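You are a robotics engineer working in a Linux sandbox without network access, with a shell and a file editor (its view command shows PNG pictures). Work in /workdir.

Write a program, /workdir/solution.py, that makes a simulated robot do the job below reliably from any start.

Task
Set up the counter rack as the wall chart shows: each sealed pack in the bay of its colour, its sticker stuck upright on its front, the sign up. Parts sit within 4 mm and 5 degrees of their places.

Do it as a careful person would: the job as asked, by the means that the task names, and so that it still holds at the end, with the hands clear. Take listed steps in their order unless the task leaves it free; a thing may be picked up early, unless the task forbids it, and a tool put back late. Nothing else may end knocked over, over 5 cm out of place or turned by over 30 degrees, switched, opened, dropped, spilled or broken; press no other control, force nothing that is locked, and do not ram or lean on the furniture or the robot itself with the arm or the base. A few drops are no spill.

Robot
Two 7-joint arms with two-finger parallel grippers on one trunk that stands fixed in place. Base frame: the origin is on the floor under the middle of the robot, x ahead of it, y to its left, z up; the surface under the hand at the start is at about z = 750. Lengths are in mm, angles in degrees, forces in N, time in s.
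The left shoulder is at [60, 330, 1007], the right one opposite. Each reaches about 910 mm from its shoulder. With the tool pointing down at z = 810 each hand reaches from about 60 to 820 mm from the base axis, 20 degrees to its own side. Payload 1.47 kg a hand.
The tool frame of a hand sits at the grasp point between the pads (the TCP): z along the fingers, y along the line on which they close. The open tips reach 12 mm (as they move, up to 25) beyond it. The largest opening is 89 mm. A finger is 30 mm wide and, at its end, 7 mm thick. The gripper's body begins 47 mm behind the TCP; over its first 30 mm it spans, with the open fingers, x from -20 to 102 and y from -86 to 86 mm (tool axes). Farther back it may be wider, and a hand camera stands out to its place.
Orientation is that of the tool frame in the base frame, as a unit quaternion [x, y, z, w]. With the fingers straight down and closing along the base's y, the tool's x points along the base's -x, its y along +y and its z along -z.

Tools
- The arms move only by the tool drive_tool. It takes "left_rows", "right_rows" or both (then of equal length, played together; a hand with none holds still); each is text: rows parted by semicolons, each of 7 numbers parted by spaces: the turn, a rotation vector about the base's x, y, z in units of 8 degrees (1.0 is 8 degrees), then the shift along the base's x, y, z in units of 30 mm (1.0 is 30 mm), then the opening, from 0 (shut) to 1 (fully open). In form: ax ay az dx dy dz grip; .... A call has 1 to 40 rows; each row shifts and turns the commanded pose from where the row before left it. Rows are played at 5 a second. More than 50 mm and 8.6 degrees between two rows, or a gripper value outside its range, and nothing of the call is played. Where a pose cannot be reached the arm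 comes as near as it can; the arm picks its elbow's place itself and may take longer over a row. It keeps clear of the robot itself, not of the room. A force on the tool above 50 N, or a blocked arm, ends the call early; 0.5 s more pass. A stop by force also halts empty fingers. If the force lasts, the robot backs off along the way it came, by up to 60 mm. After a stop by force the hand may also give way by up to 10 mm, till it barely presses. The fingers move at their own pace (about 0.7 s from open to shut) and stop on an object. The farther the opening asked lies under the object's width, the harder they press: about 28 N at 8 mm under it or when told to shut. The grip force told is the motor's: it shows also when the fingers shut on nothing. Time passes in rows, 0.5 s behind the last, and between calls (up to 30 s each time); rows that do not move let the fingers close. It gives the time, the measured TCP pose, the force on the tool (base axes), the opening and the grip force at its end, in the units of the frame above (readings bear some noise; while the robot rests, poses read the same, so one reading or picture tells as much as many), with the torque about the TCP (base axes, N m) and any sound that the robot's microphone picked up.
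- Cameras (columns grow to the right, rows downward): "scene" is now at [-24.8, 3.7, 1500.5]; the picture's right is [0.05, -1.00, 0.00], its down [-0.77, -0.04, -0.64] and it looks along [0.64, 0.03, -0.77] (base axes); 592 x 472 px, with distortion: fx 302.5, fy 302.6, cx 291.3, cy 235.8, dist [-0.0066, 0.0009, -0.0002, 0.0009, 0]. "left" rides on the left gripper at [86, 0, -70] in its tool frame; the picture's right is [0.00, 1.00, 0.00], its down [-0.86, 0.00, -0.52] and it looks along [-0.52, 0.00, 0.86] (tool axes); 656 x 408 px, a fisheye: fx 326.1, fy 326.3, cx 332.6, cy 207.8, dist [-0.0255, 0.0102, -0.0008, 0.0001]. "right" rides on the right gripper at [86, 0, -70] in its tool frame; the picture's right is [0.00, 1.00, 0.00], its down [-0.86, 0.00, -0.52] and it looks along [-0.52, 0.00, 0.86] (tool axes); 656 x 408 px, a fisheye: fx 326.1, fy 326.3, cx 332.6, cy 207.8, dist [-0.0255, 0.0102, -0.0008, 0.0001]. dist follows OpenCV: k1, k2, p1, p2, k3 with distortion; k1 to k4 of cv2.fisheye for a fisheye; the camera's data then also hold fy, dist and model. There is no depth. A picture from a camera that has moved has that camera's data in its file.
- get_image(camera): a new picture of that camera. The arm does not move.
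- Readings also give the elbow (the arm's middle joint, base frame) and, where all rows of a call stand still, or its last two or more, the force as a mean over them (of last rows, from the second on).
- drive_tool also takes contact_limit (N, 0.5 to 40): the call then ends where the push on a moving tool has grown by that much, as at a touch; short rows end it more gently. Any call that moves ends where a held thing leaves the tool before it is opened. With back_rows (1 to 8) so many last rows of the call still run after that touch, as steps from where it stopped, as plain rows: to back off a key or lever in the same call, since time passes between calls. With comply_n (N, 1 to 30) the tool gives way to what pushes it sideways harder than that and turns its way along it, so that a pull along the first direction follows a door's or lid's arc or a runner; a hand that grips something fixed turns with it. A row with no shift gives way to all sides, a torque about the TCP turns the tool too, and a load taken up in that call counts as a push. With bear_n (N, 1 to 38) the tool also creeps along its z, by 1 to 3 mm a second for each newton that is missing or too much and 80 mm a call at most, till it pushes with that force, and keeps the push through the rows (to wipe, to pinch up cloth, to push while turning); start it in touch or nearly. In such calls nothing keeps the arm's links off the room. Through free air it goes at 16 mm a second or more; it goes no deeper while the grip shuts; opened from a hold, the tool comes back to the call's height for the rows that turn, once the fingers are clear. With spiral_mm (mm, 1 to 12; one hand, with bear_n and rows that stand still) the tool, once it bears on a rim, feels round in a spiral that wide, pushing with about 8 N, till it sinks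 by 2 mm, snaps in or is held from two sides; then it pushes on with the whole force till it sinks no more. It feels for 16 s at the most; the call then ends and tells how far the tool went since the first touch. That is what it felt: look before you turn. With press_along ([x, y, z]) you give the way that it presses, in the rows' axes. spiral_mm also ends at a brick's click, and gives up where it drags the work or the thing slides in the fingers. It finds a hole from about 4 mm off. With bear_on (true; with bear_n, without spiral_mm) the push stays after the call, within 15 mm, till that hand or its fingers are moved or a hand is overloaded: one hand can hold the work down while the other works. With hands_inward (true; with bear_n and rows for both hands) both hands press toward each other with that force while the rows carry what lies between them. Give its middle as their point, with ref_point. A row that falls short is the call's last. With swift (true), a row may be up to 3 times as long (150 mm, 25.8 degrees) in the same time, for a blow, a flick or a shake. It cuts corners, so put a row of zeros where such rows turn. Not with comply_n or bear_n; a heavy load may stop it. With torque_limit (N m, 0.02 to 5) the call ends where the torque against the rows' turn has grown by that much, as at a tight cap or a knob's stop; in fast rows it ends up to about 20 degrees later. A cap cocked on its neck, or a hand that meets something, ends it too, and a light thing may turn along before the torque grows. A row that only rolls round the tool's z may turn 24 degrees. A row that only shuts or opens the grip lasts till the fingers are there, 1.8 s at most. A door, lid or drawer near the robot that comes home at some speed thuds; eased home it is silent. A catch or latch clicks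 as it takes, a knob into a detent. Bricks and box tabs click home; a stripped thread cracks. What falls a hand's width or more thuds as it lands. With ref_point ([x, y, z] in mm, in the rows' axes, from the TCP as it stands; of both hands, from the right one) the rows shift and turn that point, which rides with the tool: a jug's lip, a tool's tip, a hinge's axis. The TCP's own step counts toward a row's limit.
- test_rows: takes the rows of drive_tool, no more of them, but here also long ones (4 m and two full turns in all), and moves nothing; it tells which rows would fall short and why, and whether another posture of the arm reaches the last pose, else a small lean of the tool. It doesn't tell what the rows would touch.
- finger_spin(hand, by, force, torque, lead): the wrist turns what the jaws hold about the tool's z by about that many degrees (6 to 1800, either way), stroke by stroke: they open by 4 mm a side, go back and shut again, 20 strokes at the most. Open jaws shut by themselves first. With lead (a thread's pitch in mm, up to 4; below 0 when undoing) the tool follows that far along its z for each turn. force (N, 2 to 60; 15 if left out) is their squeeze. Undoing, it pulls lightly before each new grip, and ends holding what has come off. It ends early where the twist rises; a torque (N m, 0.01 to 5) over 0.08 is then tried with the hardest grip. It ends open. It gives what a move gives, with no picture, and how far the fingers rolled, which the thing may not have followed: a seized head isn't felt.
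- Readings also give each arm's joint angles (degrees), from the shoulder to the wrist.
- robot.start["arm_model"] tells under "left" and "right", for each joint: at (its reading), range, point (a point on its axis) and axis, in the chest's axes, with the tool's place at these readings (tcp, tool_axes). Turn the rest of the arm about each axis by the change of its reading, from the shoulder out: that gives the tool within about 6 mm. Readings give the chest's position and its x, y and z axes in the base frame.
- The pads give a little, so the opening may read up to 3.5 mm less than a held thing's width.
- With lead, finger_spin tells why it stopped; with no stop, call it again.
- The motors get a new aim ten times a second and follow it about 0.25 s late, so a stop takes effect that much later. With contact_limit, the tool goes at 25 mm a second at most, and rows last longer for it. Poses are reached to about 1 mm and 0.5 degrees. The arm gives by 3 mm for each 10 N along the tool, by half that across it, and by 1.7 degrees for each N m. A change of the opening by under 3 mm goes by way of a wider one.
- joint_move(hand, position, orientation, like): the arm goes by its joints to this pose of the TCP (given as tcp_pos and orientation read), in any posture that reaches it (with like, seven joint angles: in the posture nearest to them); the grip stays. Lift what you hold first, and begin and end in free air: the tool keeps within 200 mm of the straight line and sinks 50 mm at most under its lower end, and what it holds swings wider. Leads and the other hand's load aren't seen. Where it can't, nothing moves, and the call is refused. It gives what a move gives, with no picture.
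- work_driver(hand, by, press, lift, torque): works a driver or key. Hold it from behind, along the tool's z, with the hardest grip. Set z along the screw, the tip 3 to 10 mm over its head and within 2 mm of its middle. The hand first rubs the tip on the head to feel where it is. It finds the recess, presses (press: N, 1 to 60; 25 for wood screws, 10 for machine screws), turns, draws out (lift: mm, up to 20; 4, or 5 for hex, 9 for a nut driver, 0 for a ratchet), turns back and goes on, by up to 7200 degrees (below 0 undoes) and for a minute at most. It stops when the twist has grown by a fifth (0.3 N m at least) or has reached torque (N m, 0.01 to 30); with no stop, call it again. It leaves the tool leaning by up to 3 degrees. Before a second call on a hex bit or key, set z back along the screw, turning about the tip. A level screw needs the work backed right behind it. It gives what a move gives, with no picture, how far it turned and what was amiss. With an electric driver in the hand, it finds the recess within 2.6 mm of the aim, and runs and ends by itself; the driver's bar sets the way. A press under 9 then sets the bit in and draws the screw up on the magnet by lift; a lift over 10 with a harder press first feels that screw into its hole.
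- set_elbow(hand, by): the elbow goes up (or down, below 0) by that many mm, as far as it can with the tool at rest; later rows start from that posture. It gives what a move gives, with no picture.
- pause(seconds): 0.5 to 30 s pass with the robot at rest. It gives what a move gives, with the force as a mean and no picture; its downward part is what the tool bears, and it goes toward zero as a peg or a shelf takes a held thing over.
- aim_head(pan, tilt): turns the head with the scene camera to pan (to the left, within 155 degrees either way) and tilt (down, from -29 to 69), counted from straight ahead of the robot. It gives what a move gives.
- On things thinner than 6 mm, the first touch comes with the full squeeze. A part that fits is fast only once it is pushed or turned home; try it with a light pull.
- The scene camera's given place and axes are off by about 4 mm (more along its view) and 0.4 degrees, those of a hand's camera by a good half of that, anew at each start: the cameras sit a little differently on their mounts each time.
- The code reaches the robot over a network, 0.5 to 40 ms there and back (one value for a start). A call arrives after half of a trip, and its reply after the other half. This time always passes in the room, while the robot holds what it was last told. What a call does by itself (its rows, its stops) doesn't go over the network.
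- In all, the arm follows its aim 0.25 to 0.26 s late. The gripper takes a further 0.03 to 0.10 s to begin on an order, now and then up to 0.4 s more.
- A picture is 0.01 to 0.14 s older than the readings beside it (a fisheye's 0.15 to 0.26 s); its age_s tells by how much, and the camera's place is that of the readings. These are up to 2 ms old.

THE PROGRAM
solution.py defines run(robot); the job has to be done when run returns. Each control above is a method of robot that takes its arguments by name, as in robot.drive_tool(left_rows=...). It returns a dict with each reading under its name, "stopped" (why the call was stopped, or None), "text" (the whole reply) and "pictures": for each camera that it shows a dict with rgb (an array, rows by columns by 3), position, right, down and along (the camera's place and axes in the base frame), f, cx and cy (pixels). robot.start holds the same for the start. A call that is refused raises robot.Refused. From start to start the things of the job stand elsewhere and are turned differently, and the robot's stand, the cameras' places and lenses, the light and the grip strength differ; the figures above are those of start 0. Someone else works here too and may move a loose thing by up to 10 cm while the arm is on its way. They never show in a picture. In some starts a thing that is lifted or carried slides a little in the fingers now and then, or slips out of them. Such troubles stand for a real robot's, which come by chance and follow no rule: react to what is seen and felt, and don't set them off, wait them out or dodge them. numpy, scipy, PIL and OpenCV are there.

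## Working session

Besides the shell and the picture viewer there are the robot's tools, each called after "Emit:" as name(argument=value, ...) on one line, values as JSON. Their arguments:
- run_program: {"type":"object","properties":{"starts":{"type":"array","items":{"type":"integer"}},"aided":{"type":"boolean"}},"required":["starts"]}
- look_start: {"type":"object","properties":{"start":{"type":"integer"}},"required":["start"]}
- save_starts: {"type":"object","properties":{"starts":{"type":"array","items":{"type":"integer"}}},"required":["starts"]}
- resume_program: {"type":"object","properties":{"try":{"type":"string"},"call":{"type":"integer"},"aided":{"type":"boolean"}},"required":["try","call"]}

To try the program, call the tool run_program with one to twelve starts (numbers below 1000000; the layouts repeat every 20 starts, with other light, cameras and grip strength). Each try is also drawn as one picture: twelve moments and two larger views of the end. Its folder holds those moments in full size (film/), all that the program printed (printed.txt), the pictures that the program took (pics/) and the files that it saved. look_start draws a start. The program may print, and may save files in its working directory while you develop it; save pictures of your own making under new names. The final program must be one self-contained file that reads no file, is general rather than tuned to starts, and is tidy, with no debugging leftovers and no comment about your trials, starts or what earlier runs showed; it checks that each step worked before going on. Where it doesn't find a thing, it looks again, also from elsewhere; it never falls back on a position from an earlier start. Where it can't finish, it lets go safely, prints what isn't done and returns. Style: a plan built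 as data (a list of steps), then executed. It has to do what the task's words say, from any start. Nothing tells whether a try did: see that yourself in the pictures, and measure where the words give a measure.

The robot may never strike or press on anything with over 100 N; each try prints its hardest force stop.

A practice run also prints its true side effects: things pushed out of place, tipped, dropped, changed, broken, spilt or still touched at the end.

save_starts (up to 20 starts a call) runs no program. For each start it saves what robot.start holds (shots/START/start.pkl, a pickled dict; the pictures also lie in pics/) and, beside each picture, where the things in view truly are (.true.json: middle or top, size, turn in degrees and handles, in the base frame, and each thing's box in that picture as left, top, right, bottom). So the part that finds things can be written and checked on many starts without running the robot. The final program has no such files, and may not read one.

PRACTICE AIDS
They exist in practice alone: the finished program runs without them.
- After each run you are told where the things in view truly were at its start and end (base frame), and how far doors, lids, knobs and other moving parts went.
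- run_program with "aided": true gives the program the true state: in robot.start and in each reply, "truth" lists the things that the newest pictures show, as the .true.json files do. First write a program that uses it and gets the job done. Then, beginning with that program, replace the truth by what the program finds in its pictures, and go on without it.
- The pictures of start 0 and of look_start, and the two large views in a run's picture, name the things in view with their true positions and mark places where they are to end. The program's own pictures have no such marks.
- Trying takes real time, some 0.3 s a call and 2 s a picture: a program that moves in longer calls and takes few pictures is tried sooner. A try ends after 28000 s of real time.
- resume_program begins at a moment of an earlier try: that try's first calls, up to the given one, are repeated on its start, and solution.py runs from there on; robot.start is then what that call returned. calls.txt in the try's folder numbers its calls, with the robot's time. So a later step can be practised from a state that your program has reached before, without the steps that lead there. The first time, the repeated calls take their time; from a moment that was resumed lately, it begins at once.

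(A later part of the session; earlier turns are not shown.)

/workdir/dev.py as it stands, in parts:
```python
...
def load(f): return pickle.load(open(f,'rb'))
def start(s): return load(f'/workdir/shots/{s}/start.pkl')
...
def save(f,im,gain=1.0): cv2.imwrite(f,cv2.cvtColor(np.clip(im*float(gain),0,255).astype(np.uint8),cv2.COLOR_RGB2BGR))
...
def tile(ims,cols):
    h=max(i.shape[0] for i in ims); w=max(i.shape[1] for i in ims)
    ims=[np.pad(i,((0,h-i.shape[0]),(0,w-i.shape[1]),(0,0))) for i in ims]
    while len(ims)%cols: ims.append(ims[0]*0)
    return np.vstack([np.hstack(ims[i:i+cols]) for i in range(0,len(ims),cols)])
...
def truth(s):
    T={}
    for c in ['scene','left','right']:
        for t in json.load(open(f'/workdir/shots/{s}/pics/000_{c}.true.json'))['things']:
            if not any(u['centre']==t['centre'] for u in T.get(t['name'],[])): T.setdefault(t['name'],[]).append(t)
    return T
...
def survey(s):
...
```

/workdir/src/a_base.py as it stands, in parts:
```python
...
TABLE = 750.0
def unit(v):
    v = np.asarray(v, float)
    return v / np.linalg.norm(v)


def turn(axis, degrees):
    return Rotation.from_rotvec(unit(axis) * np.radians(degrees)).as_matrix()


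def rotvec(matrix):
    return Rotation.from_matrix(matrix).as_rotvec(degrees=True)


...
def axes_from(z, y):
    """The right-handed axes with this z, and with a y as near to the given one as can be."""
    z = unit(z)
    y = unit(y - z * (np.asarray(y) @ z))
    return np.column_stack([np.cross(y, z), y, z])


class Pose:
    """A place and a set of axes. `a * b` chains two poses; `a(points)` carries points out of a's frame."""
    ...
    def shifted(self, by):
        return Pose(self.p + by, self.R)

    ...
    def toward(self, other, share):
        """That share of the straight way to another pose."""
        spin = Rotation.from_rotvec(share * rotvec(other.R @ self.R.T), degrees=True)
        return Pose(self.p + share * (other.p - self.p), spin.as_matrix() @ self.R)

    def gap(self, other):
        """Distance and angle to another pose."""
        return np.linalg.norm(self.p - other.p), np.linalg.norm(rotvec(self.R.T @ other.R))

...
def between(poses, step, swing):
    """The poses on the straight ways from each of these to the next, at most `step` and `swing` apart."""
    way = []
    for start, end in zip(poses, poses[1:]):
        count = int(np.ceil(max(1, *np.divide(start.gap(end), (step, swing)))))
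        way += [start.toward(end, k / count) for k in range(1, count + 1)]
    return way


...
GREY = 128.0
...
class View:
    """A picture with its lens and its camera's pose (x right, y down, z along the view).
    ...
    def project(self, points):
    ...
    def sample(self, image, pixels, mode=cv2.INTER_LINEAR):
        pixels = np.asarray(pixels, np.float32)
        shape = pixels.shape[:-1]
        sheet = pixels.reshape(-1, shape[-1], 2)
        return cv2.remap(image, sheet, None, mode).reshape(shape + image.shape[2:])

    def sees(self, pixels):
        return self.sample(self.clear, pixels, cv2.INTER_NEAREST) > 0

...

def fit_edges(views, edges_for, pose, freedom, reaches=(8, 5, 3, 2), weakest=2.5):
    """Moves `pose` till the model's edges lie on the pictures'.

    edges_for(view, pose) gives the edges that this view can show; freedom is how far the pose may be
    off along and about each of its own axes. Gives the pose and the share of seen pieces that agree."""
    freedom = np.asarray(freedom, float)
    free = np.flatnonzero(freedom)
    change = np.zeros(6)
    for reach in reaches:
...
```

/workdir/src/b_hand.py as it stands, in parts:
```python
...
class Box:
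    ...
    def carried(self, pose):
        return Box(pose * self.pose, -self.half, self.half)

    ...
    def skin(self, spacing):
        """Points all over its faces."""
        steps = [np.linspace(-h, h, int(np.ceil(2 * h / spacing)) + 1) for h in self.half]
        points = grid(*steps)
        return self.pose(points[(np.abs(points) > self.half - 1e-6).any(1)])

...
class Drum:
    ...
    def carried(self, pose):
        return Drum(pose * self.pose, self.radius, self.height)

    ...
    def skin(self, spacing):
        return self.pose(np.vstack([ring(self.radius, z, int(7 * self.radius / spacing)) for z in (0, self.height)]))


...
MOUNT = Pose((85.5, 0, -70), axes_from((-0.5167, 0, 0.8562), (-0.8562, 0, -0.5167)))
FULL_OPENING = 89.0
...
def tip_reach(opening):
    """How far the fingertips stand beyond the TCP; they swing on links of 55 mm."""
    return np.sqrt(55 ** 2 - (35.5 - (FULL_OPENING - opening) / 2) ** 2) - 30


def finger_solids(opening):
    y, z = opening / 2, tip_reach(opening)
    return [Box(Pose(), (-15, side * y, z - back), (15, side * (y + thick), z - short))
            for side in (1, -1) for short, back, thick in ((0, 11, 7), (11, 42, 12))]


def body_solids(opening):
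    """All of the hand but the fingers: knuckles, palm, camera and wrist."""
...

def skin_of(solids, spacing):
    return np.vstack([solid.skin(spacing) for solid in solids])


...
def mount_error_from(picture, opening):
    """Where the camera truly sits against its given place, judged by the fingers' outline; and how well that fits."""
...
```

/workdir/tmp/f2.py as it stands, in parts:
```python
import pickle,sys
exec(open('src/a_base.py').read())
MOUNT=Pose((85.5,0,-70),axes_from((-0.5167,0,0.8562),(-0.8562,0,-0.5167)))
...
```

View /workdir/runs/016_start2/film.png

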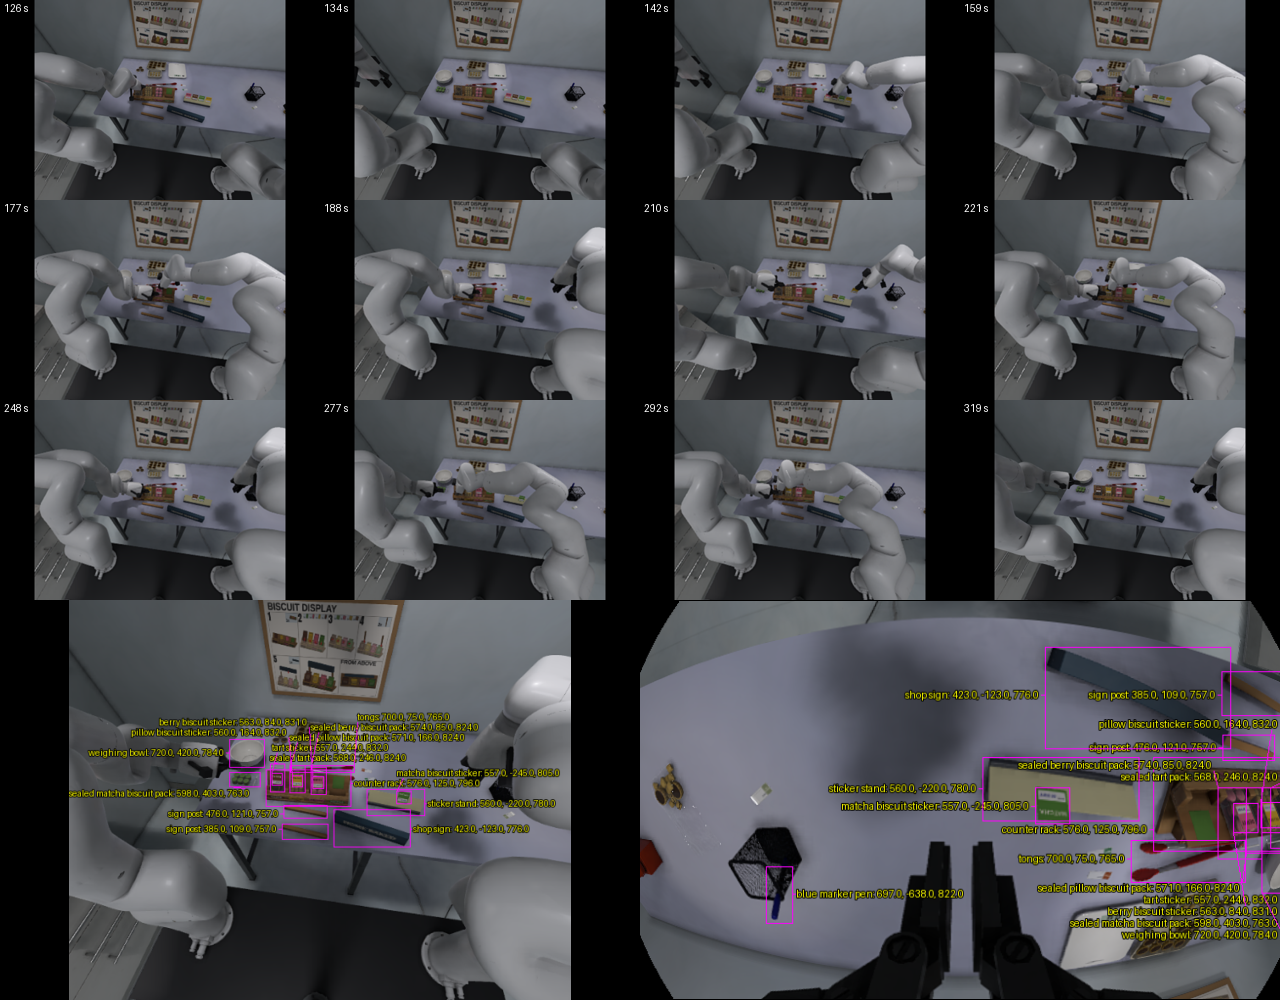

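```bash
cd /workdir && ls runs/016_start2 runs/016_start2/film runs/022_start2 runs/018_start2 pics tmp | head -150; cat runs/016_start2/calls.txt | head -5
```

```text
pics:

runs/016_start2:
002.pkl
008_berrypinch.pkl
012_berryheld.pkl
018_berryL0.pkl
021_berrylaid.pkl
026_berrynear.pkl
028_berrynear.pkl
031_berrypress.pkl
033_berrypress.pkl
036_berryopen.pkl
039_berryback1.pkl
042_berryback2.pkl
044_berryback2.pkl
053_berrydone.pkl
060_pillowpinch.pkl
064_pillowheld.pkl
070_pillowL0.pkl
073_pillowlaid.pkl
078_pillownear.pkl
080_pillownear.pkl
083_pillowpress.pkl
085_pillowpress.pkl
088_pillowopen.pkl
091_pillowback1.pkl
094_pillowback2.pkl
096_pillowback2.pkl
105_pillowdone.pkl
112_tartpinch.pkl
116_tartheld.pkl
122_tartL0.pkl
125_tartlaid.pkl
130_tartnear.pkl
132_tartnear.pkl
135_tartpress.pkl
137_tartpress.pkl
140_tartopen.pkl
143_tartback1.pkl
146_tartback2.pkl
148_tartback2.pkl
157_tartdone.pkl
calls.txt
film
film.png
pics
printed.txt
solution.py

runs/016_start2/film:
00_126s.png
01_134s.png
02_142s.png
03_159s.png
04_177s.png
05_188s.png
06_210s.png
07_221s.png
08_248s.png
09_277s.png
10_292s.png
11_319s.png

runs/018_start2:
001.pkl
009_p0a.pkl
015_p0b.pkl
020_p0c.pkl
023_p0d.pkl
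026_p0e.pkl
030_p0f.pkl
037_p1a.pkl
calls.txt
film
film.png
pics
printed.txt
solution.py

runs/022_start2:
001.pkl
007_sign1.pkl
013_sign2.pkl
017_s215.pkl
020_s195.pkl
023_front.pkl
026_sdown.pkl
calls.txt
film
film.png
pics
printed.txt
solution.py

tmp:
a.png
b.png
c.png
c1.py
chain.py
f.py
f2.py
g1.py
g2.py
m0.png
m1.png
p1.py
r.py
r2.py
reach.py
sum.py
sum.txt
t.py
t2.py
t3.py
1 6.6 s joint_move
2 12.5 s joint_move
3 14.3 s drive_tool
4 15.3 s pause
5 15.3 s get_image
```

```bash
cd /workdir && ./py - <<'E'
exec(open('dev.py').read())
ims=[]
for s in (14,13,6):
    st=start(s); v=View(st['pictures']['scene']); T=truth(s); t=T['shop sign'][0]; c=v.project(np.array(t['centre'],float)).astype(int)
    ims.append(cv2.resize(np.clip(v.rgb[c[1]-40:c[1]+40,c[0]-75:c[0]+75]*1.6,0,255).astype(np.uint8),None,fx=2.5,fy=2.5,interpolation=cv2.INTER_CUBIC))
save('tmp/a.png',tile(ims,3))
for s in range(20,30):
    o,T=survey(s); out=[]
    for tags in (('L1','L2'),('R1',)):
        out.append(str(o[tags[0]][1].p.round(1)))
        for t in tags:
            p,M,h,rd=o[t]; m,q=mount_error_from(p,rd[h+'_grip_width']); out.append('%s %.2f'%(m.p.round(1),q))
        out.append('|')
    print(s,*out)
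E
```

```text
20 [1.5 1.3 1.4] [1.5 1.3 1.3] 1.00 [1.5 1.3 1.4] 1.00 | [-1.5  1.7 -2.1] [-1.5  1.6 -2.2] 1.00 |
21 [ 1.1 -0.7 -2.8] [ 1.1 -0.7 -2.9] 1.00 [ 1.1 -0.7 -2.8] 1.00 | [2.3 0.1 2.3] [2.3 0.1 2.3] 1.00 |
22 [ 0.   1.9 -1.3] [ 0.1  1.9 -1.3] 1.00 [ 0.1  1.9 -1.3] 1.00 | [ 2.  -1.8  0.9] [ 1.9 -1.8  1. ] 1.00 |
23 [2.2 0.5 2.4] [2.2 0.6 2.2] 1.00 [2.2 0.5 2.4] 1.00 | [-1.   2.   0.5] [-1.1  2.   0.6] 1.00 |
24 [ 2.5 -0.6  0.3] [ 2.5 -0.6  0.1] 0.90 [ 2.4 -0.6  0.3] 0.90 | [ 2.3 -0.  -0.1] [ 2.3 -0.  -0.1] 1.00 |
25 [-0.1  1.7 -0.5] [-0.1  1.7 -0.6] 1.00 [-0.1  1.7 -0.5] 1.00 | [ 1.6  0.8 -2.4] [ 1.6  0.9 -2.4] 1.00 |
26 [1.  0.7 3.8] [1.  0.7 3.7] 1.00 [1.  0.6 3.8] 1.00 | [-0.8  1.4 -0.9] [-0.8  1.4 -1. ] 1.00 |
27 [-0.8  1.5 -0.9] [-0.8  1.5 -1. ] 1.00 [-0.8  1.5 -0.9] 1.00 | [-0.5 -0.9  2.2] [-0.5 -0.9  2.3] 1.00 |
28 [0.3 1.3 0.9] [0.3 1.2 0.8] 1.00 [0.3 1.3 0.9] 1.00 | [ 1.5  3.7 -0.1] [ 1.5  3.7 -0.1] 1.00 |
29 [ 0.9  2.6 -3.1] [ 0.9  2.6 -3.1] 1.00 [ 0.9  2.5 -3.1] 1.00 | [ 0.4 -0.5  0.3] [ 0.4 -0.6  0.4] 1.00 |
```

View /workdir/tmp/a.png

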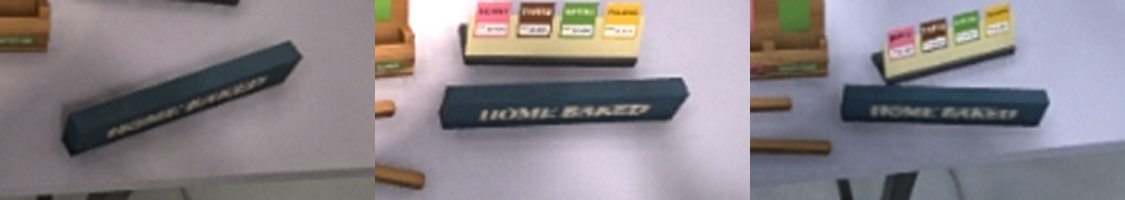

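```bash
cd /workdir && cat > src/d_control.py <<'E'


# ---------------------------------------------------------------- moving the arms

class Trouble(Exception):
    """A step can't go on as planned."""


class Kinematics:
    def __init__(self, start, side):
        model = start["arm_model"][side]
        chest = Pose(start["chest position"], np.transpose(start["chest axes"]))
        self.home, self.limits = np.array(model["at"]), np.array(model["range"])
        self.points = chest(model["point"])
        self.axes = np.array([unit(chest.R @ axis) for axis in model["axis"]])
        self.tool = chest * Pose(model["tcp"], np.transpose(model["tool_axes"]))

    def forward(self, joints):
        """The tool's pose, a point on each joint's axis, and the axes."""
        turns = Rotation.from_rotvec(self.axes * (joints - self.home)[:, None], degrees=True).as_matrix()
        R, p, points, axes = np.eye(3), np.zeros(3), [], []
        for step, point, axis in zip(turns, self.points, self.axes):
            points.append(R @ point + p)
            axes.append(R @ axis)
            R, p = R @ step, points[-1] - R @ step @ point
        return Pose(p, R) * self.tool, np.array(points), np.array(axes)

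    def inverse(self, goal, joints):
        """The joint angles near the given ones that reach the goal, or None. A shift of 300 mm counts as a radian."""
        for _ in range(25):
            tool, points, axes = self.forward(joints)
            miss = np.r_[(goal.p - tool.p) / 300, np.radians(rotvec(goal.R @ tool.R.T))]
            if np.linalg.norm(miss) < 0.004:
                return joints
            jacobian = np.vstack([np.cross(axes, tool.p - points).T / 300, axes.T])
            step = np.degrees(jacobian.T @ np.linalg.solve(jacobian @ jacobian.T + 1e-3 * np.eye(6), miss))
            joints = np.clip(joints + step * min(1, 30 / abs(step).max()), self.limits[:, 0] + 2, self.limits[:, 1] - 2)
        return None

    def strain(self, joints):
        """Grows near the joints' limits, with a stretched arm or wrist, and with a low elbow or wrist."""
        play = np.minimum(joints - self.limits[:, 0], self.limits[:, 1] - joints)
        elbow, wrist = self.forward(joints)[1][3:5, 2] - TABLE
        lacks = np.r_[20 - play, 0.7 * (60 - joints[3]), 0.7 * (20 - abs(joints[5])), (350 - elbow) / 5, (190 - wrist) / 2]
        return np.sum(np.maximum(0, lacks) ** 2) / 10 + abs(joints[2]) / 15

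    def follow(self, path, joints):
        """The greatest strain on the way along the path from these joint angles."""
        worst = 0
        for goal in path:
            joints = self.inverse(goal, joints)
            if joints is None:
                return np.inf
            worst = max(worst, self.strain(joints))
        return worst

    def posture(self, path):
        """The easiest joint angles for path[0] from which the rest of the path can be followed, and the strain."""
        to_goal = path[0].p - self.points[0]
        bearing = np.degrees(np.arctan2(to_goal[1], to_goal[0])) * np.sign(self.axes[0][2])
        best = None, np.inf
        for swivel in (0, 50, -50):
            for roll in (-110, 0, 110):
                joints = self.inverse(path[0], np.array([bearing + swivel, -10, -0.8 * swivel, 110, 0, 70, roll]))
                if joints is not None and self.strain(joints) < best[1] - 1:
                    strain = self.follow(path, joints)
                    best = (joints, strain) if strain < best[1] else best
        return best


class Hand:
    def __init__(self, robot, side, readings):
        self.robot, self.side, self.readings = robot, side, readings
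        self.outward = Y if side == "left" else -Y
        self.arm = Kinematics(robot.start, side)
        self.aim, self.opening = self.pose, FULL_OPENING
        self.mount_error, self.table_colour = None, GREY
        self.load, self.hold = None, None

    def _read(self, name):
        return np.array(self.readings[f"{self.side}_{name}"], float)

    pose = property(lambda self: Pose(self._read("tcp_pos"), Rotation.from_quat(self._read("orientation")).as_matrix()))
    joints = property(lambda self: self._read("joint angles"))
    width = property(lambda self: float(self._read("grip_width")))

    def solids(self):
        return [solid.carried(self.pose) for solid in hand_solids(self.width)]

    def _note(self, reply, goal, slack):
        self.readings.update(reply)
        if self.load:
            self.load.pose = self.pose * self.hold
        distance, angle = self.pose.gap(goal)
        on_course = not reply["stopped"] and distance < slack and angle < slack / 2
        self.aim = goal if on_course else self.pose
        return on_course

    def _rows(self, poses):
        """The rows that lead from the pose last commanded through these poses."""
        rows = [(*rotvec(end.R @ start.R.T) / 8, *(end.p - start.p) / 30, self.opening / FULL_OPENING)
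                for start, end in zip([self.aim, *poses], poses)]
        return {f"{self.side}_rows": ";".join(" ".join(f"{value:.5f}" for value in row) for row in rows)}

    def reaches(self, path):
        return "fall short" not in self.robot.test_rows(**self._rows(thinned(path, 40)))["text"]

    def drive(self, *goals, step=25.0, rest=1, **options):
        """Goes straight from goal to goal, `step` mm a row at most. Tells whether it arrived."""
        poses = between([self.aim, *goals], step, min(8.2, step / 1.5)) + [(self.aim, *goals)[-1]] * rest
        for first in range(0, len(poses), 40):
            batch = poses[first:first + 40]
            if not self._note(self.robot.drive_tool(**self._rows(batch), **options), batch[-1], 6 + step / 5):
                return False
        return True

    def move(self, *goals, **options):
        if not self.drive(*goals, **options):
            raise Trouble(f"the {self.side} hand didn't arrive ({self.readings['stopped'] or 'out of reach'})")

    def feel(self, *goals, step=5.0):
        """Goes slowly and stops at a touch. Tells whether it arrived."""
        return self.drive(*goals, step=step, contact_limit=5)

    def press(self, direction, *goals, **options):
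        """Bears lightly along the direction, while standing or on the way through the goals."""
        self.drive(*goals, step=4, rest=1 if goals else 10, bear_n=3, press_along=direction.tolist(), **options)
        self.aim = self.pose

    def grip(self, opening):
        if opening != self.opening:
            self.opening = opening
            self.drive(rest=3)

    def swing(self, goal, joints):
        """Goes by its joints, through free air."""
        try:
            reply = self.robot.joint_move(hand=self.side, position=goal.p.tolist(), like=joints.tolist(),
                                          orientation=Rotation.from_matrix(goal.R).as_quat().tolist())
        except self.robot.Refused as refusal:
            raise Trouble(f"the {self.side} arm can't go there ({refusal})")
        if not self._note(reply, goal, 8):
            raise Trouble(f"the {self.side} hand didn't arrive ({reply['stopped']})")

    def aloft(self, pose, height, joints):
        """The pose at that height at least, drawn in toward the shoulder as far as the arm needs it."""
        pose = pose.shifted(max(0, height - pose.p[2]) * Z)
        inward = unit((self.arm.points[0] - pose.p) * (1, 1, 0))
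        for by in range(0, 200, 20):
            reaching = self.arm.inverse(pose.shifted(by * inward), joints)
            if reaching is not None and reaching[3] > 45:
                return pose.shifted(by * inward), reaching
        return pose, joints

    def picture(self):
        self.readings.update(self.robot.pause(seconds=0.5))
        return self.robot.get_image(camera=self.side)["pictures"][self.side]
E
./py - <<'E'
import re
p='src/a_base.py'; s=open(p).read()
s=s.replace('''        count = int(np.ceil(max(1, *np.divide(start.gap(end), (step, swing)))))
        way += [start.toward(end, k / count) for k in range(1, count + 1)]
    return way
''','''        count = int(np.ceil(max(1, *np.divide(start.gap(end), (step, swing))) - 1e-6))
        way += [start.toward(end, k / count) for k in range(1, count + 1)]
    return way


def thinned(path, most):
    """At most so many of the poses, evenly spread, with the first and the last."""
    return [path[k] for k in np.linspace(0, len(path) - 1, min(most, len(path))).round().astype(int)]
''')
s=s.replace('''def fit_edges(''','''def edge_support(view, poses, edges):
    """For each pose, how well the colours on both sides of the edges show the expected steps, from -1 to 1."""
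    points = np.stack([edges.middle - 2 * edges.outward, edges.middle + 2 * edges.outward])
    pixels = view.project(np.array([pose(points) for pose in poses]))
    colours = view.sample(view.rgb, pixels)
    steps = np.tanh(np.einsum("pnc,nc->pn", colours[:, 0] - colours[:, 1], edges.step) / 20)
    return (steps * view.sees(pixels).all(1)).mean(1)


def fit_edges(''')
open(p,'w').write(s)
p='src/b_hand.py'; s=open(p).read()
s=s.replace('''def skin_of(solids, spacing):
    return np.vstack([solid.skin(spacing) for solid in solids])
''','''def hand_solids(opening):
    return finger_solids(opening) + body_solids(opening)


def skin_of(solids, spacing=12):
    return np.vstack([solid.skin(spacing) for solid in solids])


def leaning_grasp(tip, toward, lean, width):
    """The tool with its fingertips at `tip`, leaning from the vertical toward a direction, its camera on the upper side."""
    z = turn(np.cross(Z, toward), lean) @ -Z
    return Pose(tip - tip_reach(width) * z, axes_from(z, np.cross(Z, toward)))


def viewpoint(target, along, distance):
    """The tool's pose from which its camera looks along a direction at the target, from under the fingers."""
    along = unit(along)
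    return Pose(target - distance * along, axes_from(along, Z)) * MOUNT.inverse()
''')
open(p,'w').write(s)
E
```

```text
(no output)
```

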